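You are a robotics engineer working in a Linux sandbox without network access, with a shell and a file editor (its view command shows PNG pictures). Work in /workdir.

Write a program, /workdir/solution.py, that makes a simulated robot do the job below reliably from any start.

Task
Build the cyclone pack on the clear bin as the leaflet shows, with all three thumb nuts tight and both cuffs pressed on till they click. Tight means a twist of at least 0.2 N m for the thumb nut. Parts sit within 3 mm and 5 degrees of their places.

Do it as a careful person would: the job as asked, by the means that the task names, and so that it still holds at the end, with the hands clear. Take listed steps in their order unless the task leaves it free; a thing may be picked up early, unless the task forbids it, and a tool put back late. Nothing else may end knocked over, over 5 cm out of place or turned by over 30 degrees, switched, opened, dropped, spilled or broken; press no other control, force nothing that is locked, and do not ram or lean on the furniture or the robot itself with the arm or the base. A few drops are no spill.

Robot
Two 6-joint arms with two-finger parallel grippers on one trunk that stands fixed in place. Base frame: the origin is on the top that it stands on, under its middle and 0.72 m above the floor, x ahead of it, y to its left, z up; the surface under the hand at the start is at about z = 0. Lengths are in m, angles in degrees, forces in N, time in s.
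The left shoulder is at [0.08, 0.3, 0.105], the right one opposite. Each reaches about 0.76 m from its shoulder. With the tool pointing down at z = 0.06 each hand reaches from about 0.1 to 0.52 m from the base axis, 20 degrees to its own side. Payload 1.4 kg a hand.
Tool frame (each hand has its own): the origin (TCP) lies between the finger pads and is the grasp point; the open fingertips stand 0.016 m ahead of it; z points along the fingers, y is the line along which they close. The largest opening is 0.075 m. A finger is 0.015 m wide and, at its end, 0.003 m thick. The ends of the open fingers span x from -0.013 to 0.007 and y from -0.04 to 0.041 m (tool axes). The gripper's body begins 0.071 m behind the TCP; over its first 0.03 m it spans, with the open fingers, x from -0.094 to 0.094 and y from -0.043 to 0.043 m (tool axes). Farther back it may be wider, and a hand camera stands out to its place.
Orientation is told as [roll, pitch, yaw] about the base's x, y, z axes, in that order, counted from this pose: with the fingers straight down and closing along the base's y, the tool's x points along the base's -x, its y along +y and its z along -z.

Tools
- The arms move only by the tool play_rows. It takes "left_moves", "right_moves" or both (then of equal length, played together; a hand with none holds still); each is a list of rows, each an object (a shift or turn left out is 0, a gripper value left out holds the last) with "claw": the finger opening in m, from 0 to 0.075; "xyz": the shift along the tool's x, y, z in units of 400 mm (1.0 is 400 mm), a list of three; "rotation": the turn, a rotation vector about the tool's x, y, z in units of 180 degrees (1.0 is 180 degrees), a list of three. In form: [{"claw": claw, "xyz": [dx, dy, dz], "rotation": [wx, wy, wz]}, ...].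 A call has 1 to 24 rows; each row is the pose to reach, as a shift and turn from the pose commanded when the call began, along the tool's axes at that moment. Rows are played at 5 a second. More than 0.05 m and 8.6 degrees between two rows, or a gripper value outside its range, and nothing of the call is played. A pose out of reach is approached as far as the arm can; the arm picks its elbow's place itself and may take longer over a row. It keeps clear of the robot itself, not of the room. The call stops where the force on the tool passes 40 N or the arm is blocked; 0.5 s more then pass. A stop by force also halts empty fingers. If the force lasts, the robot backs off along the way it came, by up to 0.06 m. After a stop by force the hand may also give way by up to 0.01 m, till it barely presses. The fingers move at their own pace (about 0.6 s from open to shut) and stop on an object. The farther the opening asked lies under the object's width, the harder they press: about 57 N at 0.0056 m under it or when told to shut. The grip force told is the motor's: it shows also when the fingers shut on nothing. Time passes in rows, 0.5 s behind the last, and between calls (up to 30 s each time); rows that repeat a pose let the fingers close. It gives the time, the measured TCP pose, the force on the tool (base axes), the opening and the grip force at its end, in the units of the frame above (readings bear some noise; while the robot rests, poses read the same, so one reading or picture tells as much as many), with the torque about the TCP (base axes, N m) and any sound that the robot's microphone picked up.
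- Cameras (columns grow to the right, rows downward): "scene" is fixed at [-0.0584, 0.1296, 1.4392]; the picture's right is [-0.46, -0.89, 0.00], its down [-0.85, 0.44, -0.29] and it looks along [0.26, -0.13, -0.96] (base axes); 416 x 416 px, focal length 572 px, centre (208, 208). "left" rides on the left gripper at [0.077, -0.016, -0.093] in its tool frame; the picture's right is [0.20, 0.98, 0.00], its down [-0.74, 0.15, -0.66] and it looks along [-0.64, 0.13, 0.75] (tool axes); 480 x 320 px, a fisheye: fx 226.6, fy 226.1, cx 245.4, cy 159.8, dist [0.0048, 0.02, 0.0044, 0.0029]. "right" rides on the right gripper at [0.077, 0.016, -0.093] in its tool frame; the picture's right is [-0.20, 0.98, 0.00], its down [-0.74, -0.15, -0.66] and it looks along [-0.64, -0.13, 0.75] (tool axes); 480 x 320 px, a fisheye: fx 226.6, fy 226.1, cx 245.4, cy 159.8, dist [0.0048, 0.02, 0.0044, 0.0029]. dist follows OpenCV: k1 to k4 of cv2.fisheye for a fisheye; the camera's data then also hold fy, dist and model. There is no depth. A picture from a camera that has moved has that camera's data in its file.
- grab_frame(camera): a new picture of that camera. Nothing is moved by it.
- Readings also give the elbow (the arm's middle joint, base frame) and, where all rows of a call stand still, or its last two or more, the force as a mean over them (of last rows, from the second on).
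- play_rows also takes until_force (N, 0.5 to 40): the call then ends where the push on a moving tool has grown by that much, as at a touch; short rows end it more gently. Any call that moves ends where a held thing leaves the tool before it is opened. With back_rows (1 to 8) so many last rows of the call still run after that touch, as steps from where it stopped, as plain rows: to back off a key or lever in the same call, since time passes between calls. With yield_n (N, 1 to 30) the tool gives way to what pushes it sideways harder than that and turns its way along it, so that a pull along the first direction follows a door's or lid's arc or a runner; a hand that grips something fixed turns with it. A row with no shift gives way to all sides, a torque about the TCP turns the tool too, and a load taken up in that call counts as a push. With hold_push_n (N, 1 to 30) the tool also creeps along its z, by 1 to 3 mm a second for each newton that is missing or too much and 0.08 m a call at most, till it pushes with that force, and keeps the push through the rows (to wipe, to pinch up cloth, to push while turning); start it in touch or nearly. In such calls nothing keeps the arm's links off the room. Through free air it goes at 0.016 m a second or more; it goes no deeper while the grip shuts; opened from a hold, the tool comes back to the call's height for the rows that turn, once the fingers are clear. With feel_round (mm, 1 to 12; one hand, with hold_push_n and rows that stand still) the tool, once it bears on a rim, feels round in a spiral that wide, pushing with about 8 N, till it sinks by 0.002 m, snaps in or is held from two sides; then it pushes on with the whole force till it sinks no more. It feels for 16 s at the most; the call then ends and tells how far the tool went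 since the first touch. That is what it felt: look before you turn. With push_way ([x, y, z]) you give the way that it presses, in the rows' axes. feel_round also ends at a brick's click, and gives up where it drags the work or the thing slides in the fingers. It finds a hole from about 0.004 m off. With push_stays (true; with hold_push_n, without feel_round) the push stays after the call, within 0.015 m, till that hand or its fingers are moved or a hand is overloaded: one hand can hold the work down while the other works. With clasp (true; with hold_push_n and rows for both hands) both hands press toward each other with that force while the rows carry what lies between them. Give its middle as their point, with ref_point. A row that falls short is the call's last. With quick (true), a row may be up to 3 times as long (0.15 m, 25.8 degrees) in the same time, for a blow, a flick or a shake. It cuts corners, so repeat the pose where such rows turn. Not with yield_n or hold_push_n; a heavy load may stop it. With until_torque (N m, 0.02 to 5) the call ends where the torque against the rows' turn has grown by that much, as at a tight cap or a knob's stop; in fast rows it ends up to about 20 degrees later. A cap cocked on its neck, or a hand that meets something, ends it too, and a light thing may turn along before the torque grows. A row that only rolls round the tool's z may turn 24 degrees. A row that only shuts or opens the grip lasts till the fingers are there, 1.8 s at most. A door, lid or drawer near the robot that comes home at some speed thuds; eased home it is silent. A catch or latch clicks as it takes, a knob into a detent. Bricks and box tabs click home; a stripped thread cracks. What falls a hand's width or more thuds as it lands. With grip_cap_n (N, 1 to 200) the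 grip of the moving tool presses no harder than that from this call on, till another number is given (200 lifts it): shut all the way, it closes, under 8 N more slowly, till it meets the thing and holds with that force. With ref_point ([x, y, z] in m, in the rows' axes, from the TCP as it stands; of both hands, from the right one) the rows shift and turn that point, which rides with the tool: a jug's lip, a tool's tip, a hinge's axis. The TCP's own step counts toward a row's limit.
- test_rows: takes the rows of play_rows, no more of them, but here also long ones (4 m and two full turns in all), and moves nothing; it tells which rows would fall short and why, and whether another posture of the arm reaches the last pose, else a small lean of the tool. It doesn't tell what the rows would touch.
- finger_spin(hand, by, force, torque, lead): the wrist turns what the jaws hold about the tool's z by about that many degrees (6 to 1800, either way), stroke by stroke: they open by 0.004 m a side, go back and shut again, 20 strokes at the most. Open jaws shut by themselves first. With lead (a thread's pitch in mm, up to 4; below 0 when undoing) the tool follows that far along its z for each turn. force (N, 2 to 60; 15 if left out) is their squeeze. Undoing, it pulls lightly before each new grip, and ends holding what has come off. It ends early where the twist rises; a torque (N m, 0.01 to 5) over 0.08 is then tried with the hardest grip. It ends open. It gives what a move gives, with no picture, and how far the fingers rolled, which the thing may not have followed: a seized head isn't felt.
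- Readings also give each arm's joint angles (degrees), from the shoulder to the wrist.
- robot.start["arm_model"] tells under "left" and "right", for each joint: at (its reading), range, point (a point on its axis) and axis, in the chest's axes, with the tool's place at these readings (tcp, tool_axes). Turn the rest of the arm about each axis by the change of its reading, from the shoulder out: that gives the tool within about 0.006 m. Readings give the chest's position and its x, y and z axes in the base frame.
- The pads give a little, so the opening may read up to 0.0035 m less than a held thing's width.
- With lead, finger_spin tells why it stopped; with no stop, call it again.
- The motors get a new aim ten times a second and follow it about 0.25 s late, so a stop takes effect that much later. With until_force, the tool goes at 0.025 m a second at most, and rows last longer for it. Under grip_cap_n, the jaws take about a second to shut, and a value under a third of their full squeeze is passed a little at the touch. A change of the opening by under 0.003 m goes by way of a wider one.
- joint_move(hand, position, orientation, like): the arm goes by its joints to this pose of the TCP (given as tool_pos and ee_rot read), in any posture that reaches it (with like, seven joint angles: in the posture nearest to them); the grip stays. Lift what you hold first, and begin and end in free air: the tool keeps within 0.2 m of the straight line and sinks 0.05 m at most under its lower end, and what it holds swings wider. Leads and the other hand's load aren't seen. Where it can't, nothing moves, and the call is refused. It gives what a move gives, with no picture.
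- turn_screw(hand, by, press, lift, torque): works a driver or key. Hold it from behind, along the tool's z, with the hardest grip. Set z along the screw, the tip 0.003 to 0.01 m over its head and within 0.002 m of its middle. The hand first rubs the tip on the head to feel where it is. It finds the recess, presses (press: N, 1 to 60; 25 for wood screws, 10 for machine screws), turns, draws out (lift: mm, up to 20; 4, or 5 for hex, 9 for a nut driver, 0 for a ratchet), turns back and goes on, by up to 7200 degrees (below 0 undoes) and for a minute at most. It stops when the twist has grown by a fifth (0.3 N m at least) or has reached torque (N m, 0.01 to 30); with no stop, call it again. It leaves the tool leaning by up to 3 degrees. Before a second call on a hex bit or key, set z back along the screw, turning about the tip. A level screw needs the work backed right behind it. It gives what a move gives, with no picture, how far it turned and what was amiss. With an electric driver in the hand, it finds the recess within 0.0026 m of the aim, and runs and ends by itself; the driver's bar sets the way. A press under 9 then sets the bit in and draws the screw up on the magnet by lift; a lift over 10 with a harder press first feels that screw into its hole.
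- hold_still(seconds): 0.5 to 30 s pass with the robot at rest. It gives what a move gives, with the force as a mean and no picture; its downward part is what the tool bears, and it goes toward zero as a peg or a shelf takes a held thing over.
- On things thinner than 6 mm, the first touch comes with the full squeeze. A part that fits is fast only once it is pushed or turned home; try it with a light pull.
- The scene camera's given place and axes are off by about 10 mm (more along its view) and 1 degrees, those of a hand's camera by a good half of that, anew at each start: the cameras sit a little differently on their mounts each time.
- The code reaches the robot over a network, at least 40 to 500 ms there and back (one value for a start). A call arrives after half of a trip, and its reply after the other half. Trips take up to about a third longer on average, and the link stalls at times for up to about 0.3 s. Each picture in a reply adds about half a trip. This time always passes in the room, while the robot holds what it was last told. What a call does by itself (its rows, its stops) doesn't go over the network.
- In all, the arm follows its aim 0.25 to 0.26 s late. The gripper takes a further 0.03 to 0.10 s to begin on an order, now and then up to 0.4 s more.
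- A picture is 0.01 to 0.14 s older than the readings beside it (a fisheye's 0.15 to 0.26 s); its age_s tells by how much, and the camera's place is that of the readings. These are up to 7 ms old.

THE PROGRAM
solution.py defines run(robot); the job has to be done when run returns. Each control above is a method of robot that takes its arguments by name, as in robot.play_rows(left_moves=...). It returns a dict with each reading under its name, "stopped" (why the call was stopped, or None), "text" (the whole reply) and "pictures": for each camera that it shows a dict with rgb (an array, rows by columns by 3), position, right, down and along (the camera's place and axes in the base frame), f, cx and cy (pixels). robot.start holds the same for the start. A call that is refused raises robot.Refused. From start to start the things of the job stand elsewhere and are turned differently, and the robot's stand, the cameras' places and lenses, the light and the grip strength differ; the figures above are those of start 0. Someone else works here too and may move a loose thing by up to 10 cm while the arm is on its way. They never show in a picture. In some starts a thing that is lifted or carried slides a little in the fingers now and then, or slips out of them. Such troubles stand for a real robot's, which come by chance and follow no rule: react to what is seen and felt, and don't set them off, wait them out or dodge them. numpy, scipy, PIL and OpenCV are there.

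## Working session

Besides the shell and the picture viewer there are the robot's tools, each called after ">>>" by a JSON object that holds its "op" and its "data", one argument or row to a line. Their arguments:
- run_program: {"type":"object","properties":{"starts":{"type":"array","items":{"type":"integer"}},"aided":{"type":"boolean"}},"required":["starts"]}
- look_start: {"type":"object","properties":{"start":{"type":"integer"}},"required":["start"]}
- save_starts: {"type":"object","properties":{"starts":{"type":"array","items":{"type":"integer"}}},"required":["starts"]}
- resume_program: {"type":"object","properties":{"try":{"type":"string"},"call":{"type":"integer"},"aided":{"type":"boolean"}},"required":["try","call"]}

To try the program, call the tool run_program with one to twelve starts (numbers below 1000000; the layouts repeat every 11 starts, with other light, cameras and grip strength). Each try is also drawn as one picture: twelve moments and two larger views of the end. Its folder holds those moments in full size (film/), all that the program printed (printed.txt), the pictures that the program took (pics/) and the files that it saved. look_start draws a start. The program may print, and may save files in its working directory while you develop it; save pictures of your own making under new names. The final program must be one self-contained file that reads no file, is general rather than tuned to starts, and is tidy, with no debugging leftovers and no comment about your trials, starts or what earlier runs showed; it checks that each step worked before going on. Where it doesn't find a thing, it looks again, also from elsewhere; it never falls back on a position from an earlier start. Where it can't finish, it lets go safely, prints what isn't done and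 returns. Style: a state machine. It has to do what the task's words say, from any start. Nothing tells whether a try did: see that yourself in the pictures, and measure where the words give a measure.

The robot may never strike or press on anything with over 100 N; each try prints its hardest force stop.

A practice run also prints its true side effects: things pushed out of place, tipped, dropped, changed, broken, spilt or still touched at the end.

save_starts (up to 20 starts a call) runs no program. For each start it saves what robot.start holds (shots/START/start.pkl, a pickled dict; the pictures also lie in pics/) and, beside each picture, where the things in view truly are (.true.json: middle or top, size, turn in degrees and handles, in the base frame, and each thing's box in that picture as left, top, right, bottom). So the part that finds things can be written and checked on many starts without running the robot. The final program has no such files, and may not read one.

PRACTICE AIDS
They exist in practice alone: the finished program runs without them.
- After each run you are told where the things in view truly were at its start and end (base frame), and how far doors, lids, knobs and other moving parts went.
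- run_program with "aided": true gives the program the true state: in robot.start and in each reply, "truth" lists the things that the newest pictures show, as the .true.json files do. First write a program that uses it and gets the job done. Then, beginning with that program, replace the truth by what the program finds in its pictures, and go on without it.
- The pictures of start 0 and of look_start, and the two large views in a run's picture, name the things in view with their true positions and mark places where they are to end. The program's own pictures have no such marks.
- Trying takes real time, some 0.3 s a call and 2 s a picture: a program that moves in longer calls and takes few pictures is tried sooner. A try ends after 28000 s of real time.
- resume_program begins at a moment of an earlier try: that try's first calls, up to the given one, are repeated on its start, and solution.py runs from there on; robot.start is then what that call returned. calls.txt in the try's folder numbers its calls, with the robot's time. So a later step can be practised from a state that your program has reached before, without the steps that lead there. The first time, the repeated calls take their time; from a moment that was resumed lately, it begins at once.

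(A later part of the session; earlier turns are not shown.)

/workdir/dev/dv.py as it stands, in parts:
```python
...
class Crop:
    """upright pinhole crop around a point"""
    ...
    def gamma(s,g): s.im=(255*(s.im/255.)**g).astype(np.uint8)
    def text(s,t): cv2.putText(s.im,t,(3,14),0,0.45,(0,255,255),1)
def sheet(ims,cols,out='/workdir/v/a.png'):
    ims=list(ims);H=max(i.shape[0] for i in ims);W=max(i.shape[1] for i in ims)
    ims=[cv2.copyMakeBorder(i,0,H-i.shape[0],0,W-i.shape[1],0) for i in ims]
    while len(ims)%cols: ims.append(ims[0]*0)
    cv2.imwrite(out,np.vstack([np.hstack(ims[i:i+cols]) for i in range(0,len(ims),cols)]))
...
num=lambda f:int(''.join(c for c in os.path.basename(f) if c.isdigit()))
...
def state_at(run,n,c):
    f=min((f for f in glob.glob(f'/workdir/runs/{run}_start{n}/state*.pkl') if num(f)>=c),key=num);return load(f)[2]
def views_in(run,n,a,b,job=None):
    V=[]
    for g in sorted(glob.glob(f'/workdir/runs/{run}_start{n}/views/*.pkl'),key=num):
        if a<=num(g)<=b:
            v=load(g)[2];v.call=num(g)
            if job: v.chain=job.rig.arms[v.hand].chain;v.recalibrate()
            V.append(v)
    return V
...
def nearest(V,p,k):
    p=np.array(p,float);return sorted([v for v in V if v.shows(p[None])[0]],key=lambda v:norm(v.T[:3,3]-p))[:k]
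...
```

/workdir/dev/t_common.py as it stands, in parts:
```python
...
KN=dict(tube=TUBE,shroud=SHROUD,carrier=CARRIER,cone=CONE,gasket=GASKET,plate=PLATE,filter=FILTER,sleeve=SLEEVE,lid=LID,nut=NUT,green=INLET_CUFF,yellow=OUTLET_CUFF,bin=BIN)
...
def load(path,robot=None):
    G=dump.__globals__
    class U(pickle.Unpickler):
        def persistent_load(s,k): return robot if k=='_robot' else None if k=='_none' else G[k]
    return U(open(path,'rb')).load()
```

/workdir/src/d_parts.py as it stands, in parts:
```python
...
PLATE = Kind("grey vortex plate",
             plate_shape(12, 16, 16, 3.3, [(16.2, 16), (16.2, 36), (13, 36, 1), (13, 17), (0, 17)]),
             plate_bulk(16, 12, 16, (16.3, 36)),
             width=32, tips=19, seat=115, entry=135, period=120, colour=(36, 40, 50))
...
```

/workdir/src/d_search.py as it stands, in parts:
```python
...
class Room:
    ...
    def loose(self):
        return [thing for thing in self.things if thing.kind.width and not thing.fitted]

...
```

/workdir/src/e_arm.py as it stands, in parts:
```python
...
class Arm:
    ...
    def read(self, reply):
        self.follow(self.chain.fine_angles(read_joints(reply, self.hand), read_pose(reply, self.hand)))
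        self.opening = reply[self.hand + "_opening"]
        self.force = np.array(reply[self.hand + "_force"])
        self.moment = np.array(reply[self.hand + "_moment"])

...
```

```bash
cd /workdir; head -12 runs/026_start31/printed.txt; python3 - <<'E'
exec(open('/workdir/dev/dv.py').read())
job=state_at('025',31,726);print(np.degrees(job.arms[1].chain.errors[:6]).round(2),np.degrees(job.arms[1].chain.limits).round())
E
cat src/f_plan.py
```

```text
--- 0 [ 4.  59.5 25.5 66.  87.3 -5.5] True
first [4.1, 58.1, 27.2, 65.1, 87.5, -5.5] [0.5129, -0.2556, 0.1284] 0.52 [-3.1, 0.2, -3.5, -0.1, 1.4, -0.2] [-6.9, -0.3, -1.6]
again [4.1, 58.1, 27.2, 65.1, 87.5, -5.5] [0.5129, -0.2556, 0.1284] 0.51 [-1.4, 0.2, -0.5, -0.1, 0.5, -0.1] [-6.9, -0.3, -1.6]
held [4.1, 58.1, 26.7, 65.1, 87.5, -5.5] [0.5129, -0.2557, 0.1283] 0.51 [-1.5, 0.2, -0.5, -0.1, 0.4, -0.1] [-6.1, 0.0, -2.1]
held [4.1, 58.1, 26.7, 65.1, 87.5, -5.5] [0.513, -0.2557, 0.1283] 0.52 [-1.5, 0.1, -0.5, -0.1, 0.4, -0.1] [-5.9, 0.1, -0.8]
held [4.1, 58.1, 26.6, 65.1, 87.5, -5.5] [0.5131, -0.2557, 0.1283] 0.53 [-1.5, 0.1, -0.6, -0.1, 0.4, -0.1] [-5.8, -0.9, -1.0]
held [4.1, 58.1, 26.6, 65.1, 87.5, -5.5] [0.5131, -0.2558, 0.1284] 0.54 [-1.5, 0.3, -0.7, -0.1, 0.4, -0.1] [-5.8, -0.3, -1.1]
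up [4.1, 60.1, 23.7, 67.1, 87.5, -5.5] [0.5135, -0.2559, 0.126] 0.53 [-3.1, 0.7, -1.7, -0.2, 0.5, -0.3] [-6.4, 0.1, -0.8]
down [4.1, 59.5, 26.7, 65.4, 87.5, -5.5] [0.5126, -0.2562, 0.118] 0.51 [-1.8, 0.6, -0.9, -0.1, 0.3, -0.1] [6.4, 0.4, 1.2]
--- -0.004 [ 4.  56.3 31.7 63.  87.3 -5.5] True
first [4.1, 56.0, 31.8, 62.6, 87.2, -5.5] [0.51, -0.2558, 0.1245] 0.53 [-0.3, 0.7, -0.5, -0.0, 0.5, -0.2] [-8.1, -0.2, -1.4]
again [4.1, 56.0, 31.8, 62.6, 87.2, -5.5] [0.51, -0.2558, 0.1245] 0.52 [-0.3, 0.6, -0.4, 0.0, 0.5, -0.2] [-8.1, -0.2, -1.4]
[ 0.04  0.43 -0.53  1.91  0.17  0.14] [[-148.  173.]
 [ -88.  118.]
 [   2.  175.]
 [ -88.   88.]
 [   2.  178.]
 [-118.  118.]]


# ---------------------------------------------------------------- planning

PAD = np.array([-1.0, 0.0, 9.0]) * MM
SHOULDER = np.array([0.029, 0.0, 0.092])
TILTS = (20, 26, 14, 32, 8, 38, 0, 46)
BACK_TILTS = (-16, -25, -34, -40)
ALL_TILTS = (*TILTS, *range(54, 180, 6), *range(-174, -18, 6), 180)
PICK_SLACKS = (8 * MM, 5.5 * MM, 4 * MM)
SCREW_SLACK = 5 * MM
PARK = np.radians([-25, -35, 105, 70, 90, 0])
SURVEY = np.radians([
    [11, -36, 121, 77, 103, 35], [34, -35, 121, 81, 103, 47], [113, -36, 122, 75, 99, 28], [88, -37, 120, 80, 113, 54],
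    [60, 5, 81, 78, 91, 2], [65, 0, 94, 46, 68, -25], [68, 15, 67, 80, 81, -28], [63, 16, 57, 80, 75, -28],
    [30, 33, 44, 80, 69, -43], [25, 31, 45, 81, 113, 42], [31, 17, 64, 80, 107, 44], [24, 14, 71, 80, 116, 61],
    [-48, 17, 79, 79, 56, 96], [-2, 13, 75, 63, 68, -36], [-6, 16, 67, 76, 61, -53], [17, -5, 90, 80, 75, -47],
    [-7, -35, 119, 80, 71, -51], [-35, -37, 120, 81, 77, -39]])


def grasp_pose(kind, bearing, tilt):
    """The tool's pose in the frame of a part that it grips."""
    R = tool_axes(bearing, tilt)
    ahead = 7 * MM * abs(R[2, 2]) + 8 * MM * abs(R[2, 0])
    height = kind.tips + ahead if abs(tilt) <= 90 else min(kind.tips + ahead, kind.height - 3.5 * MM - ahead)
    return pose(UP * height - R @ PAD, R)


class Reach:
    """A straight way down to a pose of the tool, with its joint angles and what it costs."""

    def __init__(self, T, rise, aside, path, opening, room, cost):
        self.T, self.rise, self.aside, self.path = T, rise, aside, path
        self.opening, self.room, self.cost = opening, room, cost


def plan_reach(arm, T, rise, width, slacks, obstacles, aside=np.zeros(3)):
    """The way from rise above T down to T with the fingers round something width wide, or None."""
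    top = arm.chain.solve(shifted(T, UP * rise))
    if top is None:
        return None
    best = None
    for slack in slacks:
        opening = min(0.075, width + 2 * slack)
        body = hand_spheres(arm.hand, opening)
        shifts = [UP * z for z in np.linspace(0, rise, 2 + int(rise / 0.03))]
        shifts += [shift + aside for shift in shifts if aside.any()]
        spheres = np.vstack([placed_spheres(shifted(T, shift), body) for shift in shifts])
        room = clearance(spheres, obstacles)
        if (spheres[:, 2] > spheres[:, 3]).all() and (best is None or room > best[0] + 0.5 * MM):
            best = room, opening
        if room > 5 * MM or room < -6 * MM:
            break
    if best is None or best[0] < 1.0 * MM:
        return None
    path = [top, arm.chain.solve(T)]
    if path[-1] is None or clearance(arm.link_spheres(path[-1])[2:], obstacles) < 5 * MM:
        return None
    own = shoulder_gap(arm, top, spheres)
    if own < 0.04:
        return None
    limits = arm.chain.limits
    spare = np.degrees(np.minimum(np.array(path) - limits[:, 0], limits[:, 1] - np.array(path)).min())
    cost = 3 * math.exp(-best[0] / (4 * MM)) + math.exp(-(spare - 3) / 4) + 0.15 * abs(path[-1][5])
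    return Reach(T, rise, aside, path, best[1], best[0], cost + 4 * math.exp((0.04 - own) / 0.012))


def shoulder_gap(arm, q, spheres):
    shoulder = arm.chain.points[0] * [1, 1, 0] + turn(arm.chain.axes[0] * q[0]) @ SHOULDER
    return (np.linalg.norm(spheres[:, :3] - shoulder, axis=1) - spheres[:, 3]).min()


def raised(arm, q, rise):
    """Joint angles with the tool higher by rise, leaning it further where that is needed."""
    T = shifted(arm.chain.true_pose(q), UP * rise)
    out = T[:3, 3] - arm.chain.points[0]
    axis = np.cross(out, UP) / norm(out[:2])
    for lean in range(0, 60, 8):
        found = arm.chain.solve(nudged(T, np.r_[0, 0, 0, axis * math.radians(lean)]))
        if found is not None:
            return found
    return None


def path_room(arm, path, body, obstacles, enough):
    """The least gap along a path of joint angles; near its ends a gap counts for more."""
    samples = [path[0]]
    for a, b in zip(path, path[1:]):
        count = 1 + int(np.abs((b - a) * [1, 1, 1, 0.6, 0.5, 0.4]).max() / 0.025)
        samples += [a + (b - a) * k / count for k in range(1, count + 1)]
    ends = [arm.chain.true_pose(q) for q in (path[0], path[-1])]
    least = np.inf
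    for k in np.random.default_rng(0).permutation(len(samples)):
        T = arm.chain.true_pose(samples[k])
        spheres = placed_spheres(T, body)
        if k % 3 == 0:
            spheres = np.vstack([spheres, arm.link_spheres(samples[k])[2:]])
        room = min(clearance(spheres, obstacles), (spheres[:, 2] - spheres[:, 3]).min())
        away = min(norm(gap(T, end) * [1, 1, 1, 0.1, 0.1, 0.1]) for end in ends)
        least = min(least, room + max(0.0, 12 * MM - 0.3 * away))
        if least < enough:
            break
    return least


def plan_route(arm, start, goal, body, obstacles):
    """A path of joint angles from start to goal that keeps body clear of the obstacles, or None."""
    rises = (0, 0.03, 0.07, 0.12, 0.18, 0.25)
    ups = [[q if not rise else raised(arm, q, rise) for rise in rises] for q in (start, goal)]
    best, best_room = None, 5 * MM
    for i, j in sorted(np.ndindex(len(rises), len(rises)), key=sum):
        if ups[0][i] is None or ups[1][j] is None:
            continue
        path = [ups[0][i]] * (i > 0) + [ups[1][j]] * (j > 0) + [goal]
        room = path_room(arm, [start, *path], body, obstacles, best_room)
        if room > best_room:
            best, best_room = path, room
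        if best_room > 18 * MM:
            break
    return best


def way_out(thing, lift, obstacles):
    """The level shift that frees a thing from what overhangs or closely hems it."""
    skin = apply(thing.T, thing.kind.skin)
    column = np.vstack([skin + UP * z for z in np.linspace(6 * MM, lift, 6)])
    shifts = [np.zeros(3)] + [np.array([x, y, 0]) for r in (5, 10, 16, 24) for x, y in ring(12, r * MM)]
    if clearance(balls(column), obstacles) > 3 * MM:
        return shifts[0]
    start = clearance(balls(skin), obstacles)
    shifts = [shift for shift in shifts if clearance(balls(skin + shift / 2), obstacles) >= min(start, 2 * MM)]
    return max(shifts, key=lambda shift: min(clearance(balls(column + shift), obstacles), 5 * MM) - 0.1 * norm(shift))


def grasps_at(kind, T, tilts):
    """Poses of the tool round a part that is at T, by tilt and bearing; the fingers close along a level line."""
    keys = itertools.product(tilts, range(0, 360, 15 if abs(T[2, 2]) > 0.999 else 180))
    poses = {(tilt, bearing): T @ grasp_pose(kind, bearing, tilt) for tilt, bearing in keys}
    return {key: tool for key, tool in poses.items() if tool[2, 2] < -0.45}


def plan_picks(arm, thing, obstacles):
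    """The ways in which the arm can take a thing, by tilt and bearing."""
    kind = thing.kind
    tilts, lift = TILTS + BACK_TILTS, min(kind.height - kind.tips + 0.022, 0.045)
    if not thing.upright():
        tilts = [tilt for tilt in ALL_TILTS if clearance(placed_spheres(grasp_pose(kind, 0, tilt), PALM), kind.bulk) > 0]
        lift = 0.045
    aside = way_out(thing, lift, obstacles) if thing.middle()[2] < 0.05 else np.zeros(3)
    picks = {key: plan_reach(arm, T, lift, kind.width, PICK_SLACKS, obstacles, aside)
             for key, T in grasps_at(kind, thing.T, tilts).items()}
    return {key: pick for key, pick in picks.items() if pick}


def plan_places(arm, kind, goal, rise, obstacles, tilts):
    """The ways in which the arm can set a part down at goal from rise above it, by tilt and bearing."""
    places = {key: plan_reach(arm, T, rise, kind.width, (3.5 * MM,), obstacles)
              for key, T in grasps_at(kind, goal, tilts).items()}
    for (tilt, _), place in places.items():
        if place and goal[2, 3] > 0 and lean_of(goal) < 1:
            place.cost += max(0, tilt - 32) / 4
    return {key: place for key, place in places.items() if place}


def rise_for(kind):
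    """How far above its seat a part is clear of the pack."""
    clear = {TUBE: 0.114, SHROUD: 0.114, CONE: 0.133, PLATE: 0.154}.get(kind, kind.entry + 9 * MM)
    return clear - kind.seat


class Transfer:
    """How one hand takes a part and brings it to the pose goal."""

    def __init__(self, arm, thing, pick, place, tilt, bearing):
        self.arm, self.thing, self.pick, self.place, self.tilt, self.bearing = arm, thing, pick, place, tilt, bearing
        self.cost = pick.cost + place.cost + abs(160 - lean_of(pick.T)) / 25 + 1.5 * (tilt in BACK_TILTS)
        self.grasp = grasp_pose(thing.kind, bearing, tilt)
        self.goal = place.T @ inverse(self.grasp)


def pair_up(thing, picks, places):
    """Transfers from the picks and places of both arms, the best first."""
    found = []
    for arm in picks:
        for (tilt, bearing), pick in picks[arm].items():
            fitting = [place for key, place in places[arm].items()
                       if key[0] == tilt and (key[1] - bearing) % (thing.kind.period or 15) == 0]
            if fitting:
                found.append(Transfer(arm, thing, pick, min(fitting, key=lambda place: place.cost), tilt, bearing))
    return sorted(found, key=lambda transfer: transfer.cost)


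def with_onward(transfers, onward):
    """The transfers with the cost of the best onward one added; none if there is no way onward."""
    for transfer in transfers * bool(onward):
        transfer.cost += onward[0].cost
    return transfers * bool(onward)


class Swing:
    """How one hand turns a nut: with this tilt, from the heading start clockwise to the heading end."""

    def __init__(self, arm, tilt, start, end, reach):
        self.arm, self.tilt, self.start, self.end, self.reach = arm, tilt, start, end, reach
        self.worth = start - end - 2 * abs(tilt - 14)


def plan_swings(arm, centre, obstacles):
    """Ways for the arm to turn a nut that is at centre, the best first."""
    found = []
    for tilt in (8, 14, 20, 26, 32):
        run = []
        for heading in range(180, -186, -5):
            reach = plan_reach(arm, pose(centre) @ grasp_pose(NUT, heading, tilt), 0.022, NUT.width, (SCREW_SLACK,),
                               obstacles)
            if reach and reach.room > 2.5 * MM and heading >= -180:
                run.append((heading, reach))
                continue
            run = run[max(0, len(run) - 28) // 2:][:28]
            if len(run) > 8:
                found.append(Swing(arm, tilt, run[0][0], run[-1][0], run[0][1]))
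            run = []
    return sorted(found, key=lambda swing: -swing.worth)


def sight_of(view, points, bodies):
    """How well a view shows each of the points, from 0 to 1."""
    way = view.T[:3, 3] - points
    distance = np.linalg.norm(way, axis=1)
    worth = np.clip(0.28 * way[:, 2] / distance ** 2 - 0.35, 0, 0.6) / 0.6 * (distance > 0.13)
    worth[worth > 0] *= in_sight(view, points[worth > 0], bodies)
    return worth


def plan_looks(arm, view, points, need, room, count, seed, but=None):
    """Joint angles from which the arm's camera shows the points that are needed most, and from many sides.

    view is any view that this camera has taken. need is lowered by what the looks will show. The thing
    but hides nothing.
    """
    low, high = np.radians([-50, -38, 35, 35, 55, -100]), np.radians([115, 50, 122, 82, 120, 100])
    body, obstacles, bodies = hand_spheres(arm.hand, 0.075), room.obstacles(), room.bodies(but)
    wanted, parked, options = np.flatnonzero(need > 0.05 * need.max()), arm.other().outline(PARK), []
    for q in np.random.default_rng(seed).uniform(low, high, (1500, 6)):
        other = view.taken_from(q, parked)
        spheres = placed_spheres(other.tool, body)
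        if ((spheres[:, 2] - spheres[:, 3]).min() > 0.1 and shoulder_gap(arm, q, spheres) > 0.06
                and clearance(np.vstack([spheres, arm.link_spheres(q)[2:]]), obstacles) > 0.03):
            options.append((sight_of(other, points[wanted], []) @ need[wanted], q, other))
    options = sorted(options, key=lambda option: -option[0])[:120]
    options = [(q, other.T[:3, 3], sight_of(other, points[wanted], bodies)) for _, q, other in options]
    chosen = []
    while options and len(chosen) < count:
        q, eye, worth = max(options, key=lambda option: option[2] @ need[wanted])
        options = [option for option in options if norm(option[1] - eye) > 0.07]
        need[wanted] *= 1 - 0.4 * worth
        chosen.append(q)
    return sorted(chosen, key=lambda q: q[0])
```

```bash
cd /workdir; cat > dev/q7.py <<'E'
exec(open('/workdir/dev/dv.py').read())
import collections
for d in sorted(glob.glob('runs/024_start*')):
    QS=load(d+'/qs.pkl');m=collections.defaultdict(lambda:999)
    for q in QS: m[q[1]]=min(m[q[1]],np.degrees(q[4][2]))
    print(d,{k:round(v) for k,v in m.items() if v<36})
E
python3 dev/q7.py; grep -n -A14 "#### SLIP" runs/025_start33/log.txt | cut -c1-200 | tail -50
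```

```text
runs/024_start12 {}
runs/024_start13 {'tighten': 35}
runs/024_start14 {'choose': 31, 'pick': 29}
runs/024_start15 {'choose': 19, 'reach_nut': 35}
runs/024_start16 {'choose': 28, 'pick': 25, 'reach_nut': 35, 'tighten': 33}
runs/024_start17 {}
runs/024_start18 {'choose': 34, 'pick': 35, 'carry': 34, 'reach_nut': 34, 'tighten': 36}
runs/024_start19 {'choose': 30, 'pick': 23}
runs/024_start20 {'search': 35}
runs/024_start21 {'carry': 32, 'set_down': 35}
runs/024_start22 {}
404:[534 982] #### SLIP
405-[536 989]    text: ['heard: thud']
406-[536 989]    grip 0.044 F[-1.1 -0.9 -1. ] M[-0.01 -0.01 -0.03] o0.0439
407-[537 991]    grip 0.0 F[1.1 0.5 0.9] M[-0.02 -0.01 -0.02] o0.0
408-[537 991] == dropped grey vortex plate cpu 228 MB 221
409-[538 992] PRINT Setback: the grey vortex plate slipped out of the fingers.
410-[538 992] == search grey vortex plate cpu 228 MB 221
411-[558 1024]    stock 6 missing ['grey vortex plate'] fallen []
412-[558 1024] == search grey vortex plate cpu 234 MB 221
413-[579 1067]    stock 6 missing ['grey vortex plate'] fallen []
414-[579 1067] == search grey vortex plate cpu 240 MB 221
415-[619 1144]    stock 12 missing ['grey vortex plate'] fallen []
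416-[619 1144] == search grey vortex plate cpu 254 MB 221
417-[659 1217]    stock 12 missing ['grey vortex plate'] fallen []
418-[659 1217] == choose grey vortex plate cpu 269 MB 221
```

```bash
cd /workdir; cat src/d_parts.py
```

```text
# ---------------------------------------------------------------- the parts (mm)

def ring(count, radius, first=0.0):
    angles = np.radians(first + 360.0 * np.arange(count) / count)
    return [(radius * math.cos(a), radius * math.sin(a)) for a in angles]


EARS = ring(3, 70.1)
CONE_HOLES = ring(6, 38.1, 30.0)
INLET = (-81.2, 0.0)


def pipe(inner, outer, low, high):
    return [(inner, low, 1), (outer, low), (outer, high), (inner, high, 1), (inner, low)]


def bores(holes, low, high):
    return [(x, y, [(r + 0.01, high), (r, high), (r, low), (r + 0.01, low)]) for x, y, r in holes]


def plate_shape(low, high, ear_high, hole, hub):
    holes = [(x, y, hole) for x, y in CONE_HOLES] if hole else []
    solids = [(0, 0, [(0, low), (56.2, low), (56.2, high)] + hub)]
    solids += [(x, y, pipe(3.3, 8.35, low, ear_high)) for x, y in EARS]
    return Shape(solids + bores(holes, low, high), holes)


def plate_bulk(high, ear_low, ear_high, *hub):
    return [(0, 0, 0, 56.2, 0, high), *[(x, y, 0, 8.4, ear_low, ear_high) for x, y in EARS],
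            *[(0, 0, 0, r, 0, z) for r, z in hub]]


def blocks(*rows):
    """Upright obstacles as rows (x, y, inner, outer, low, high, half length, half width, yaw).

    A row that ends after high is a ring; the others are boxes with outer added all round.
    """
    return np.array([(*row, 0, 0, 0)[:9] for row in rows], float).reshape(-1, 9)


def balls(points, radius=0.0):
    return np.c_[points, np.full(len(points), radius)]


class Kind:
    """A sort of part.

    bulk lists blocks that enclose it. It is gripped where it is width wide, with the fingertips
    at the height tips. In the pack its foot is at the height seat; on its way there it is
    lined up at the height entry, and it comes to rest proud by so much until it is pressed or
    turned home. It looks the same after a turn by period degrees (0: after any turn). colour
    is in percent of the table's. Lying on its side it leans by lying degrees.
    """

    def __init__(self, name, shape, bulk, colour=None, period=0, width=0, tips=0, seat=0, entry=0, proud=0, lying=90):
        self.name, self.shape, self.colour, self.period, self.lying = name, shape, colour, period, lying
        self.width, self.tips, self.seat, self.entry, self.proud = np.array([width, tips, seat, entry, proud]) * MM
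        self.bulk = blocks(*bulk) * MM
        self.height, self.radius = self.bulk[:, 5].max(), shape.radius
        points = []
        for x, y, _, outer, low, high in self.bulk[:, :6]:
            points.append((x, y, (low + high) / 2))
            for radius in np.arange(outer, 0, -0.014):
                for z in np.linspace(low, high, 2 + int((high - low) / 0.02) * (radius == outer)):
                    points += [(x + u, y + v, z) for u, v in ring(max(4, int(radius / 0.002)), radius)]
        self.skin = np.array(points) if width else shape.rim_points

    def leaning(self, lean):
        """Its pose when it leans about its y axis and touches the table, with its middle over the origin."""
        R = turn([0, math.radians(lean), 0])
        return pose([-R[0, 2] * self.height / 2, 0, -(self.shape.rim_points @ R[2]).min()], R)

    def sway(self):
        """A lean from which it is sure to drop back on its foot."""
        foot = self.shape.rim_points[self.shape.rim_points[:, 2] < MM]
        return 0.4 * math.degrees(math.atan2(np.linalg.norm(foot, axis=1).max(), self.height / 2))


def turned(profile):
    return Shape([(0, 0, profile)])


TUBE = Kind("red dust tube",
            turned([(0, 0), (15.8, 0), (15.8, 22.8), (23.9, 22.8), (23.9, 26), (15.9, 26), (15.9, 78),
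                    (13, 78, 1), (13, 20), (0, 20)]),
            [(0, 0, 0, 16, 0, 78), (0, 0, 0, 24, 22, 26)],
            width=32, tips=57, seat=14, entry=27, lying=98.7, colour=(68, 25, 24))
INLET_CUFF = Kind("green inlet cuff",
                  turned([(11, 0, 1), (16.2, 0), (16.2, 33), (14.5, 36), (11, 36, 1), (11, 0)]),
                  [(0, 0, 0, 16.3, 0, 36)], width=31, tips=13, seat=62, entry=71, proud=1, colour=(26, 55, 37))
SHROUD = Kind("mesh shroud",
              turned([(0, 0), (28.2, 0), (28.2, 52), (26, 52), (25.9, 49.4), (16.6, 49.4, 1),
                      (16.6, 20), (0, 20)]),
              [(0, 0, 0, 28.2, 0, 52)], width=56, tips=36, seat=40, entry=92, colour=(64, 67, 72))
CARRIER = Kind("black cone carrier", plate_shape(0, 5, 19, 10.6, [(7.55, 5), (7.55, 43), (0, 43)]),
               plate_bulk(5, 0, 19, (7.6, 43)),
               width=15, tips=20, seat=104, entry=145, period=120, colour=(18, 19, 22))
CONE = Kind("purple cone",
            turned([(0, 0), (4.2, 0), (11, 30), (12.45, 30), (12.45, 44), (9.9, 44, 1), (2, 3), (0, 3)]),
            [(0, 0, 0, 12.5, 30, 44), (0, 0, 0, 10.5, 15, 30), (0, 0, 0, 7.5, 0, 15)],
            width=25, tips=32, seat=79, entry=109, lying=74.6, colour=(37, 28, 65))
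GASKET = Kind("orange gasket",
              plate_shape(0, 4.2, 4.2, 6.35, [(12.2, 4.2), (12.2, 15.3), (8.5, 15.3, 1), (8.5, 1), (0, 1)]),
              plate_bulk(4.2, 0, 4.2, (12.2, 15.3)),
              width=24, tips=6.5, seat=123, entry=147, period=120, colour=(85, 43, 20))
PLATE = Kind("grey vortex plate",
             plate_shape(12, 16, 16, 3.3, [(16.2, 16), (16.2, 36), (13, 36, 1), (13, 17), (0, 17)]),
             plate_bulk(16, 12, 16, (16.3, 36)),
             width=32, tips=19, seat=115, entry=135, period=120, colour=(36, 40, 50))
FILTER = Kind("white pleated filter", turned(pipe(17.1, 22.2, 0, 32)),
              [(0, 0, 0, 22.4, 0, 32)], width=44, tips=12, seat=131, entry=151, colour=(46, 48, 52))
SLEEVE = Kind("blue foam sleeve", turned(pipe(23.1, 28.9, 0, 31)),
              [(0, 0, 0, 29, 0, 31)], width=57, tips=11, seat=131, entry=163, colour=(20, 42, 69))
LID = Kind("purple filter lid",
           plate_shape(0, 4.3, 4.3, 0, [(33.3, 4.3), (33.3, 33.7), (29.1, 38.6), (16.4, 38.6), (16.4, 50),
                                        (10.6, 50), (10.6, 60), (8.5, 60, 1), (8.5, 40), (0, 40)]),
           plate_bulk(4.3, 0, 4.3, (33.4, 38.6), (16.4, 50), (11, 60)),
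           width=66, tips=15, seat=131, entry=163, period=120, colour=(35, 24, 70))
NUT = Kind("thumb nut",
           turned([(0, 0), (7.3, 0, 1), (7.3, 3.8), (12.2, 3.8), (12.2, 14.5), (5.6, 14.5), (5.1, 15.5, 1),
                   (0, 15.5)]),
           [(0, 0, 0, 12.6, 0, 15)], width=25, tips=3.5, seat=135.3, entry=145, proud=5.5, colour=(22, 23, 24))
OUTLET_CUFF = Kind("yellow outlet cuff",
                   turned([(10.6, 0, 1), (16, 0), (16, 14), (14.8, 14), (14.8, 28), (10.6, 28, 1), (10.6, 0)]),
                   [(0, 0, 0, 16.1, 0, 28)], width=31, tips=7, seat=181, entry=191, proud=1, colour=(85, 71, 25))

BIN = Kind("clear bin",
           Shape([(0, 0, [(53, 98.7), (57, 98.7), (57, 104), (53, 104), (53, 98.7)]),
                  (0, 0, [(0, 11.5), (11.4, 11.5), (11.4, 26.5, 1), (0, 26.5)]),
                  (0, 0, [(61.1, 5), (61.1, 22.1, 1), (56.1, 22.1), (56.1, 11.5, 1), (0, 11.5)]),
                  (*INLET, [(0, 33), (16.3, 33), (16.3, 62), (11.4, 62, 1), (11.4, 70.7), (0, 70.7)]),
                  *[(x, y, [(0, 92.5), (8.4, 92.5), (8.4, 104), (3, 104), (3, 144.5), (0, 144.5)])
                    for x, y in EARS]],
                 boxes=[((-75.3, -75.3, 0), (75.3, 75.3, 5))]),
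           [(0, 0, 0, 0, 0, 6, 75.3, 75.3),
            (0, 0, 53, 57, 0, 104), (0, 0, 53, 61, 0, 22), (0, 0, 0, 11.4, 0, 27),
            (*INLET, 0, 16.3, 33, 62), (*INLET, 0, 11.4, 62, 71), (-68, 0, 0, 15, 33, 62),
            *[(x, y, 0, 8.4, 92, 104) for x, y in EARS], *[(x, y, 0, 3, 104, 145) for x, y in EARS]],
           period=360)
RACK = Kind("wooden rack",
            Shape(bores([(x, y, 10.6) for x in (-23, 23) for y in (-44, 0, 44)], 30, 35),
                  boxes=[((-45, -66, 30), (45, 66, 35)), ((-45, -66, 0), (45, -60, 30)), ((-45, 60, 0), (45, 66, 30))]),
            [(0, 0, 0, 0, 29, 35, 45, 66), (0, -63, 0, 0, 0, 35, 45, 3), (0, 63, 0, 0, 0, 35, 45, 3)], period=180)

CENTRE = [(0.0, 0.0)]
LEAFLET_STEPS = [(TUBE, CENTRE), (INLET_CUFF, [INLET]), (SHROUD, CENTRE), (CARRIER, CENTRE), (CONE, CONE_HOLES),
                 (GASKET, CENTRE), (PLATE, CENTRE), (FILTER, CENTRE), (SLEEVE, CENTRE), (LID, CENTRE),
                 (NUT, EARS), (OUTLET_CUFF, CENTRE)]
COUNTS = {BIN: 1, RACK: 1, **{kind: len(places) for kind, places in LEAFLET_STEPS}}


class Thing:
    """A part in the room: its pose, whether it is in the pack, and how far it has been screwed on."""

    def __init__(self, kind, T):
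        self.kind, self.T, self.fitted, self.turned = kind, T, False, 0

    def upright(self):
        return lean_of(self.T) < 8

    def middle(self):
        return apply(self.T, UP * self.kind.height / 2)

    def bulk(self):
        """Blocks that enclose it."""
        if not self.upright():
            size = 4 * MM
            return blocks(*[(x, y, 0, size, z - size, z) for x, y, z in apply(self.T, self.kind.skin)])
        rows = self.kind.bulk.copy()
        rows[:, :2] = apply(self.T, np.c_[rows[:, :2], rows[:, 4:6].mean(1)])[:, :2]
        rows[:, 4:6] += self.T[2, 3]
        rows[rows[:, 4] < 3 * MM, 4] = -0.02
        rows[:, 8] = math.radians(yaw_of(self.T))
        return rows


def distances(spheres, obstacles):
    """Gap between each sphere (x, y, z, r) and the nearest of the blocks."""
    low, high = spheres[:, :3].min(0) - 0.07, spheres[:, :3].max(0) + 0.07
    c, s = np.cos(obstacles[:, 8:]), np.sin(obstacles[:, 8:])
    size = obstacles[:, 3:4] + np.abs(c) * obstacles[:, [6, 7]] + np.abs(s) * obstacles[:, [7, 6]]
    near = (obstacles[:, :2] + size > low[:2]).all(1) & (obstacles[:, :2] - size < high[:2]).all(1)
    x, y, inner, outer, bottom, top, length, width, yaw = obstacles[near & (obstacles[:, 5] > low[2])].T
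    x, y, z = spheres[:, :1] - x, spheres[:, 1:2] - y, spheres[:, 2:3]
    out, box = np.sqrt(x * x + y * y), length > 0
    x, y, c, s = x[:, box], y[:, box], np.cos(yaw[box]), np.sin(yaw[box])
    out[:, box] = beyond(np.abs(c * x + s * y) - length[box], np.abs(c * y - s * x) - width[box])
    radial = np.maximum(np.where(inner > 0, inner - out, -1.0), out - outer)
    return beyond(radial, np.maximum(bottom - z, z - top)).min(1, initial=0.1) - spheres[:, 3]


def beyond(a, b):
    """Distance from a corner's material, given the distances from its two faces."""
    return np.sqrt(np.maximum(a, 0) ** 2 + np.maximum(b, 0) ** 2) + np.minimum(np.maximum(a, b), 0)


def clearance(spheres, obstacles):
    return distances(spheres, obstacles).min()
```

```bash
cd /workdir; cat > dev/q8.py <<'E'
exec(open('/workdir/dev/dv.py').read())
def look_at(run,n,call,a,b,kind,p,k=6,half=0.1):
    job=state_at(run,n,call);V=views_in(run,n,a,b,job);ims=[]
    for v in nearest(V,p,k):
        C=Crop(v,p,half,300);C.gamma(0.8);C.text(f'{n}:{v.call}');ims.append(C.im)
    return job,V,ims
if __name__=='__main__':
    job,V,ims=look_at('025',33,538,538,579,PLATE,[0.476,0.168,0.015])
    print([(t.kind.name,t.T[:3,3].round(3)) for t in job.room.loose()]);print(job.room.fixtures[7:,:].round(3)[:3])
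    sheet(ims,3)
E
python3 dev/q8.py
```

```text
[('purple filter lid', array([ 0.579, -0.221,  0.   ])), ('blue foam sleeve', array([0.129, 0.012, 0.   ])), ('white pleated filter', array([ 0.148, -0.08 ,  0.   ])), ('yellow outlet cuff', array([ 0.182, -0.301,  0.   ])), ('thumb nut', array([0.367, 0.242, 0.   ])), ('thumb nut', array([ 0.529, -0.007,  0.   ])), ('thumb nut', array([0.334, 0.09 , 0.   ]))]
[[0.661 0.093 0.    0.    0.    0.015 0.1   0.24  0.012]
 [0.668 0.093 0.    0.    0.    0.03  0.1   0.24  0.012]
 [0.674 0.093 0.    0.    0.    0.045 0.1   0.24  0.012]]
```

View /workdir/v/a.png

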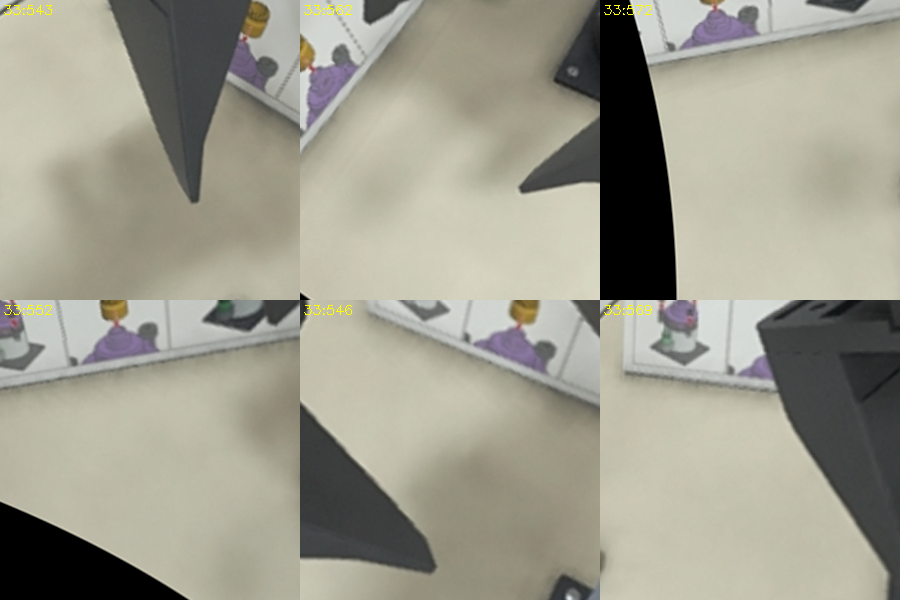

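```bash
cd /workdir; cat > dev/q9.py <<'E'
exec(open('/workdir/dev/dv.py').read())
run,n,name=sys.argv[1],int(sys.argv[2]),KN[sys.argv[3]].name
last=None
for g in sorted(glob.glob(f'/workdir/runs/{run}_start{n}/views/*.pkl'),key=num):
    d=load(g);T=[(t['centre'],{k:v for k,v in t.items() if k not in('name','box','centre','size')}) for t in d[5] if t['name']==name]
    if T and T!=last: print(num(g),d[1],T);last=T
E
python3 dev/q9.py 025 33 plate | tail -5 | cut -c1-250; sed -n 385,404p runs/025_start33/log.txt | cut -c1-200
```

```text
566 search [([0.403, 0.02, 0.143], {'yaw': -98.0, 'tilt': 24, 'foot_top_z': [0.088, 0.198]})]
705 search [([0.402, 0.024, 0.143], {'yaw': -101.0, 'tilt': 27, 'foot_top_z': [0.084, 0.201]})]
725 search [([0.403, 0.024, 0.142], {'yaw': -101.0, 'tilt': 27, 'foot_top_z': [0.084, 0.201]})]
791 search [([0.404, 0.026, 0.142], {'yaw': -103.0, 'tilt': 28, 'foot_top_z': [0.083, 0.202]})]
877 search [([0.487, 0.168, 0.018], {'yaw': 27.0, 'tilt': 180, 'foot_top_z': [0.0, 0.036]})]
[515 954]      step [-0.3  0.  -0.1  0.1  0.2 -0. ] [0.8 0.2 1.2]
[516 955]      step [-0.4  0.1  0.4 -0.5 -0.5 -0. ] [ 1.4 -1.7  3.6]
[517 956]      step [-0.3 -0.  -0.5 -0.8 -0.7 -0. ] [ 0.2 -2.3  5.1]
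[518 957]    lowered -0.5 [-0.3  0.1 -0.2 -0.8 -0.8  0. ] F[-0.8 -0.1 -0.6] M[0.   0.   0.03] o0.0239
[518 957] == release orange gasket cpu 225 MB 221
[519 958]    grip 0.031 F[ 1.1 -1.6  0.5] M[ 0.01  0.06 -0.01] o0.0308
[520 960] == verify orange gasket cpu 225 MB 221
[521 960]    fit pack_shift carrier q 0.4 193 [ 0.6  0.9 -0.4 -0.1 -0.   0.2]
[521 960]    sighting [ 0.9  0.1  0.4 -0.2 -0.  -0.2] 0.58
[521 960] == tick_off orange gasket cpu 225 MB 221
[521 960] PRINT Done: orange gasket.
[521 960] == choose grey vortex plate cpu 225 MB 221
[525 972]    approach True 56 right tilt 20 goal [368.8  -2.6 115. ] 0 cost 0.73 room [54.5  7.1] aside [0. 0. 0.] at [ 402.  -248.1    0. ]
[525 972] == pick grey vortex plate cpu 227 MB 221
[526 972]    fit pick/fit plate q 0.45 272 [-0.5  0.5  0.2  0.   0.   0. ]
[530 978]    settle True [ 1.6 -2.4  4.3] [ 0.9 -0.9  0.4] [ 0.1 -0.1 -0.9] [-0.1  0.  -0. ]
[531 980]    grip 0.0 F[0.6 0.4 1.8] M[-0.01  0.15 -0.02] o0.0319
[532 982] == carry grey vortex plate cpu 227 MB 221
[533 982]    held grey vortex plate q 0.55 [ 0.2 -0.  -0.4  0.  -0.2  0. ] o 0.0319
[534 982] #### SLIP
```

```bash
cd /workdir; for f in runs/02[0-5]_start*/log.txt runs/01*_start*/log.txt; do [ -f $f ] && grep -n "held thing left" $f | while IFS=: read n rest; do echo "--- $f $n"; sed -n "$((n-3)),$((n+4))p" $f | cut -c1-170; done; done 2>/dev/null | head -150
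```

```text
--- runs/022_start10/log.txt 445
[574 1021]    fit pick/fit lid q 0.48 184 [-0.1 -0.2  0.3  0.   0.  -0.1]
[576 1025]    settle True [ 0.5  0.6 -1. ] [-0.1  0.2  0.1]
[577 1027]    grip 0.0 F[1.2 0.1 0.8] M[-0.01  0.07 -0.02] o0.0313
[578 1029]    text: ['stopped in row 8 (right hand): the held thing left the tool; the commanded pose is now the measured one']
[578 1029] == carry purple filter lid cpu 210 MB 237
[578 1029] == dropped purple filter lid cpu 210 MB 237
[579 1031] PRINT Setback: the purple filter lid slipped out of the fingers.
[579 1031] == search purple filter lid cpu 210 MB 237
--- runs/022_start3/log.txt 388
[495 799]    grip 0.0 F[-1.3  0.1  0.2] M[-0.03  0.02 -0.01] o0.0312
[496 802] == carry purple filter lid cpu 179 MB 238
[497 802]    held purple filter lid q 0.12 [0.5 0.2 0.4 0.  0.6 0.1] o 0.0312
[499 805]    text: ['stopped in row 10 (right hand): the held thing left the tool; the commanded pose is now the measured one']
[499 805] == dropped purple filter lid cpu 180 MB 238
[500 806]    text: ["right hand out of reach, approached as far as the arm can: row 2 (row 2: the arm can't take that pose from this posture; short by 0.005 m and 0.0 deg
[500 806] PRINT Setback: the purple filter lid slipped out of the fingers.
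[500 806] == search purple filter lid cpu 180 MB 238
--- runs/022_start5/log.txt 260
[499 864]    grip 0.0 F[-0.6 -0.3  0. ] M[ 0.   -0.02 -0.01] o0.0239
[500 866] == carry purple cone cpu 237 MB 252
[501 866]    held purple cone q 0.42 [-0.4  0.3  1.1  0.1 -0.7  0. ] alt 0.47 [-2.5  0.   1.8 -0.  -2.4 -0. ] o 0.0237
[503 870]    text: ['stopped in row 8 (left hand): the held thing left the tool; the commanded pose is now the measured one']
[503 870] == dropped purple cone cpu 238 MB 252
[504 871] PRINT Setback: the purple cone slipped out of the fingers.
[504 871] == search purple cone cpu 238 MB 252
[524 904]    fit take_stock/fit plate q 0.45 218 [-0.1 -0.4  0.   0.   0.   0.1]
--- runs/024_start17/log.txt 417
[549 1013]    grip 0.0 F[0.5 0.  0.7] M[-0.05  0.02 -0.02] o0.0314
[550 1016] == carry grey vortex plate cpu 167 MB 227
[550 1016] == dropped grey vortex plate cpu 167 MB 227
[551 1017]    text: ['stopped in row 1 (right hand): the held thing left the tool; the commanded pose is now the measured one']
[551 1017] PRINT Setback: the grey vortex plate slipped out of the fingers.
[551 1017] == search grey vortex plate cpu 167 MB 227
[572 1053]    fit take_stock/fit sleeve q 0.71 152 [0.3 0.6 0.1 0.  0.  0. ]
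[572 1053]    fit take_stock/fit filter q 0.51 119 [-0.1  0.4  0.   0.   0.   0. ]
--- runs/025_start29/log.txt 340
[443 795]    fit pick/fit plate q 0.48 277 [-0.   0.4  0.1  0.   0.   0.1]
[446 800]    settle True [-0.7 -0.1  3.3] [-0.1  0.1  0.5] [ 0.1 -0.3  0. ]
[447 802]    grip 0.0 F[-0.8  0.6  0.7] M[ 0.09  0.01 -0.02] o0.0308
[448 805]    text: ['stopped in row 8 (right hand): the held thing left the tool; the commanded pose is now the measured one']
[448 805] == carry grey vortex plate cpu 149 MB 221
[448 805] == dropped grey vortex plate cpu 149 MB 221
[449 806] PRINT Setback: the grey vortex plate slipped out of the fingers.
[449 806] == search grey vortex plate cpu 149 MB 221
```

```bash
cd /workdir; for d in runs/02[0-5]_start* runs/01[5-9]_start*; do f=$d/log.txt; [ -f $f ] && { a=$(grep -c "Done:" $f); b=$(grep -c "#### SLIP" $f); c=$(grep -c "slipped out" $f); s=$(grep -c "SLID" $f); echo -n "$d done=$a inj=$b slip=$c slid=$s; "; }; done | fold -w 200; echo; grep -h "SLID" runs/02[2-5]_start*/log.txt | cut -c1-170 | head -40
```

```text
runs/021_start0 done=19 inj=0 slip=0 slid=0; runs/022_start1 done=17 inj=0 slip=0 slid=5; runs/022_start10 done=19 inj=0 slip=1 slid=3; runs/022_start11 done=19 inj=0 slip=0 slid=6; runs/022_start2 do
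ne=19 inj=0 slip=0 slid=3; runs/022_start3 done=17 inj=0 slip=1 slid=3; runs/022_start4 done=15 inj=0 slip=0 slid=1; runs/022_start5 done=9 inj=0 slip=1 slid=0; runs/022_start6 done=19 inj=0 slip=0 sl
id=2; runs/022_start7 done=9 inj=0 slip=0 slid=1; runs/022_start8 done=16 inj=0 slip=0 slid=3; runs/022_start9 done=1 inj=0 slip=0 slid=0; runs/023_start1 done=0 inj=0 slip=3 slid=0; runs/023_start10 
done=0 inj=0 slip=2 slid=0; runs/023_start2 done=0 inj=0 slip=3 slid=0; runs/023_start3 done=0 inj=0 slip=3 slid=0; runs/023_start4 done=0 inj=0 slip=3 slid=1; runs/023_start5 done=0 inj=0 slip=3 slid
=0; runs/023_start6 done=0 inj=0 slip=2 slid=0; runs/023_start7 done=0 inj=0 slip=2 slid=0; runs/023_start8 done=0 inj=0 slip=3 slid=0; runs/023_start9 done=0 inj=0 slip=2 slid=1; runs/024_start12 don
e=19 inj=0 slip=0 slid=0; runs/024_start13 done=19 inj=0 slip=0 slid=1; runs/024_start14 done=19 inj=0 slip=0 slid=1; runs/024_start15 done=19 inj=0 slip=0 slid=0; runs/024_start16 done=19 inj=0 slip=
0 slid=0; runs/024_start17 done=19 inj=0 slip=1 slid=0; runs/024_start18 done=19 inj=0 slip=0 slid=3; runs/024_start19 done=19 inj=0 slip=0 slid=0; runs/024_start20 done=3 inj=0 slip=0 slid=0; runs/02
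4_start21 done=9 inj=0 slip=0 slid=0; runs/024_start22 done=11 inj=0 slip=1 slid=0; runs/025_start23 done=17 inj=2 slip=2 slid=2; runs/025_start24 done=0 inj=1 slip=1 slid=0; runs/025_start25 done=19 
inj=2 slip=2 slid=0; runs/025_start26 done=3 inj=1 slip=1 slid=0; runs/025_start27 done=2 inj=1 slip=1 slid=0; runs/025_start28 done=10 inj=1 slip=1 slid=0; runs/025_start29 done=12 inj=1 slip=2 slid=
1; runs/025_start30 done=17 inj=1 slip=1 slid=0; runs/025_start31 done=14 inj=0 slip=0 slid=0; runs/025_start32 done=9 inj=1 slip=1 slid=1; runs/025_start33 done=11 inj=1 slip=1 slid=0; 
[151 286]    held mesh shroud q 0.4 [ 1.3  0.7 -0.9  0.4  0.9 -0. ] SLID 0.46 [ 2.2  0.6 -1.5  0.4  1.  -0.6] o 0.0539
[213 393]    held purple cone q 0.48 [-0.4 -0.2  0.4 -0.  -0.2  0. ] SLID 0.54 [-1.6 -0.3  1.3 -0.1 -0.5  0.1] o 0.024
[549 942]    held thumb nut q 0.61 [ 1.  -0.1  0.9  0.   0.2  0. ] SLID 0.68 [ 2.4 -0.3 -0.  -0.  -0.6  0.3] o 0.023
[686 1260]    held thumb nut q 0.66 [ 0.7 -0.   0.4  0.  -0.  -0. ] SLID 0.73 [ 2.1  0.1 -0.4 -0.  -0.9  0.9] o 0.0226
[857 1616]    held thumb nut q 0.76 [ 0.6 -0.   0.1 -0.   0.1  0. ] SLID 0.82 [ 1.5  0.2 -0.5 -0.  -0.6 -0.2] o 0.0229
[416 775]    held purple cone q 0.56 [-0.2 -0.2  0.7 -0.3 -0.4 -0. ] SLID 0.66 [-1.3  0.2  2.5 -0.7 -0.8  0.6] o 0.0242
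[438 809]    held purple cone q 0.52 [-1.4 -0.2  0.1 -0.1  0.4  0.1] SLID 0.58 [-2.  -0.   0.6 -0.1  0.5  0.2] o 0.0243
[770 1444]    held thumb nut q 0.65 [ 0.8  0.2  0.5 -0.  -0.2  0. ] SLID 0.77 [ 2.2  0.3 -0.5 -0.1 -1.4  1. ] o 0.0238
[125 259]    held green inlet cuff q 0.41 [-0.5  0.   0.9 -0.2 -0.9 -0. ] SLID 0.49 [-1.3 -0.1  1.4 -0.6 -1.1  1. ] o 0.0292
[276 538]    held purple cone q 0.48 [-1.4 -0.4 -0.7 -0.2  0.3  0.1] SLID 0.54 [-2.3 -0.4 -0.2 -0.2  0.4  0.8] o 0.0243
[558 1042]    held thumb nut q 0.54 [ 0.3  0.  -0.1 -0.  -0.2  0. ] SLID 0.6 [ 1.4  0.2 -0.8 -0.  -1.2  0.7] o 0.0244
[689 1376]    held thumb nut q 0.26 [ 0.2  0.1  0.4 -0.1  1.3  0. ] SLID 0.4 [ 5.4  0.  -1.   0.   1.8 -0. ] o 0.0239
[693 1385]    held thumb nut q 0.4 [-0.4  0.1  0.4  0.  -2.3  0.1] SLID 0.61 [-4.2  0.   0.8  0.  -1.7  1.7] o 0.0239
[878 1831]    held thumb nut q 0.52 [ 1.  -0.4  1.9 -0.  -0.9  0.1] SLID 0.65 [ 2.4 -0.5  1.3 -0.1 -1.3  4.5] o 0.0238
[295 620]    held purple cone q 0.52 [-0.7 -0.   0.5  0.2 -0.6  0. ] SLID 0.6 [-1.9  0.1  1.3  0.5 -0.7  0.4] o 0.0241
[588 1176]    held thumb nut q 0.57 [ 0.1  0.  -0.3 -0.  -0.5  0. ] SLID 0.63 [ 1.   0.1 -0.9 -0.  -1.3  1. ] o 0.0243
[888 1930]    held thumb nut q 0.42 [-0.1 -0.1 -0.1  0.1  0.1  0. ] SLID 0.5 [-2.3 -0.2  0.2  0.2  1.2  1.2] o 0.024
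[558 892]    held thumb nut q 0.63 [ 0.4 -0.3  0.2 -0.   0.3 -0. ] SLID 0.69 [ 1.1 -0.5 -0.2 -0.   0.1 -0.4] o 0.024
[872 1528]    held thumb nut q 0.6 [ 0.9 -0.2  0.8 -0.  -0.5 -0. ] SLID 0.73 [ 3.7  0.  -0.5 -0.1 -1.8 -0.1] o 0.0243
[876 1537]    held thumb nut q 0.4 [0.  0.6 0.7 0.  0.  0.6] SLID 0.55 [-1.2  0.4  1.3 -0.1  0.4  8.9] o 0.0243
[622 1068]    held thumb nut q 0.58 [ 0.7  0.1  0.8 -0.  -1.2  0. ] SLID 0.65 [ 2.8 -0.1 -0.1 -0.1 -2.4 -0.9] o 0.0236
[706 1558]    held thumb nut q 0.42 [ 0.4  0.   0.5  0.1 -1.6 -0. ] SLID 0.55 [ 1.6  0.2  0.   0.2 -2.3 -1.3] o 0.0243
[861 1945]    held thumb nut q 0.32 [ 0.1  0.1  0.8  0.  -1.6  0. ] SLID 0.41 [-2.6  0.2  2.3 -0.   0.3  0.9] o 0.0244
[116 226]    held green inlet cuff q 0.31 [-2.3 -0.2  0.3  0.1  1.9  0. ] SLID 0.72 [-5.  -0.2  1.7  0.2 -4.4  0.8] o 0.0289
[534 990]    held thumb nut q 0.06 [-0.1 -0.  -0.2  0.   0.2 -0. ] SLID 0.12 [-1.4 -0.  -6.9  0.   0.5 -0. ] o 0.024
[692 1348]    held thumb nut q 0.56 [ 0.9 -0.3  1.  -0.  -0.3  0. ] SLID 0.63 [ 1.9 -0.4  0.4 -0.  -0.8  0.4] o 0.0228
[695 1354]    held thumb nut q 0.7 [ 0.2 -0.  -0.4 -0.   0.3  0. ] SLID 0.78 [ 1.8 -0.1 -1.5  0.  -1.1 -1.5] o 0.0228
[367 753]    held thumb nut q 0.28 [-0.2 -0.1  0.1  0.   0.7  0.1] SLID 0.66 [ 2.5  0.   0.5 -0.  -1.8 -0.9] o 0.0225
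[125 230]    held purple cone q 0.21 [ 0.1 -0.6  1.3 -0.3 -1.1 -0.1] SLID 0.41 [-5.  -0.9  4.5 -1.4 -4.3 -4.1] o 0.024
[474 843]    held grey vortex plate q 0.14 [ 0.8  0.2  0.4  0.1  0.3 -1.3] SLID 0.34 [ 2.1  0.1 -5.3  0.1  0.2  0.4] o 0.0295
[96 197]    held red dust tube q 0.25 [-0.3 -0.5  0.2 -0.1  2.7  0. ] SLID 0.57 [-2.1 -0.4 -3.1 -0.2  0.7 -0.4] o 0.0296
[96 182]    held red dust tube q 0.33 [ 0.1  0.1  1.3  0.1 -1.5 -0. ] SLID 0.56 [-0.1  0.3  3.6  0.  -0.2 -0.3] o 0.0311
[117 214]    held green inlet cuff q 0.09 [ 0.5  0.   1.  -0.1 -0.6  0. ] SLID 0.64 [ 6.4  0.1  0.4 -0.4 -0.1 -0. ] o 0.0296
[820 1479]    held thumb nut q 0.12 [ 0.2 -0.   0.3 -0.  -0.2 -0. ] SLID 0.74 [ 1.3 -0.   3.3 -0.1 -2.3  0. ] o 0.024
[463 846]    held white pleated filter q 0.21 [ 0.5 -0.   0.4  0.1 -3.   0. ] SLID 0.5 [ 1.6  0.4  2.9  0.1 -0.3 -1.9] o 0.0432
[568 1063]    held thumb nut q 0.18 [-0.1 -0.1 -0.2  0.   0.   0. ] SLID 0.42 [ 1.8 -0.3  2.6  0.1  0.5  0.3] o 0.0239
[420 756]    held orange gasket q 0.18 [ 0.4  0.1  0.5  0.2 -0.5  0.6] SLID 0.54 [ 1.7  0.7  0.3 -0.   0.   5.7] o 0.0222
[1019 1748]    held purple cone q 0.38 [-1.1 -0.   0.7 -0.   0.3 -0. ] SLID 0.66 [-1.8  0.3  3.   0.1  0.4  1.6] o 0.0241
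```

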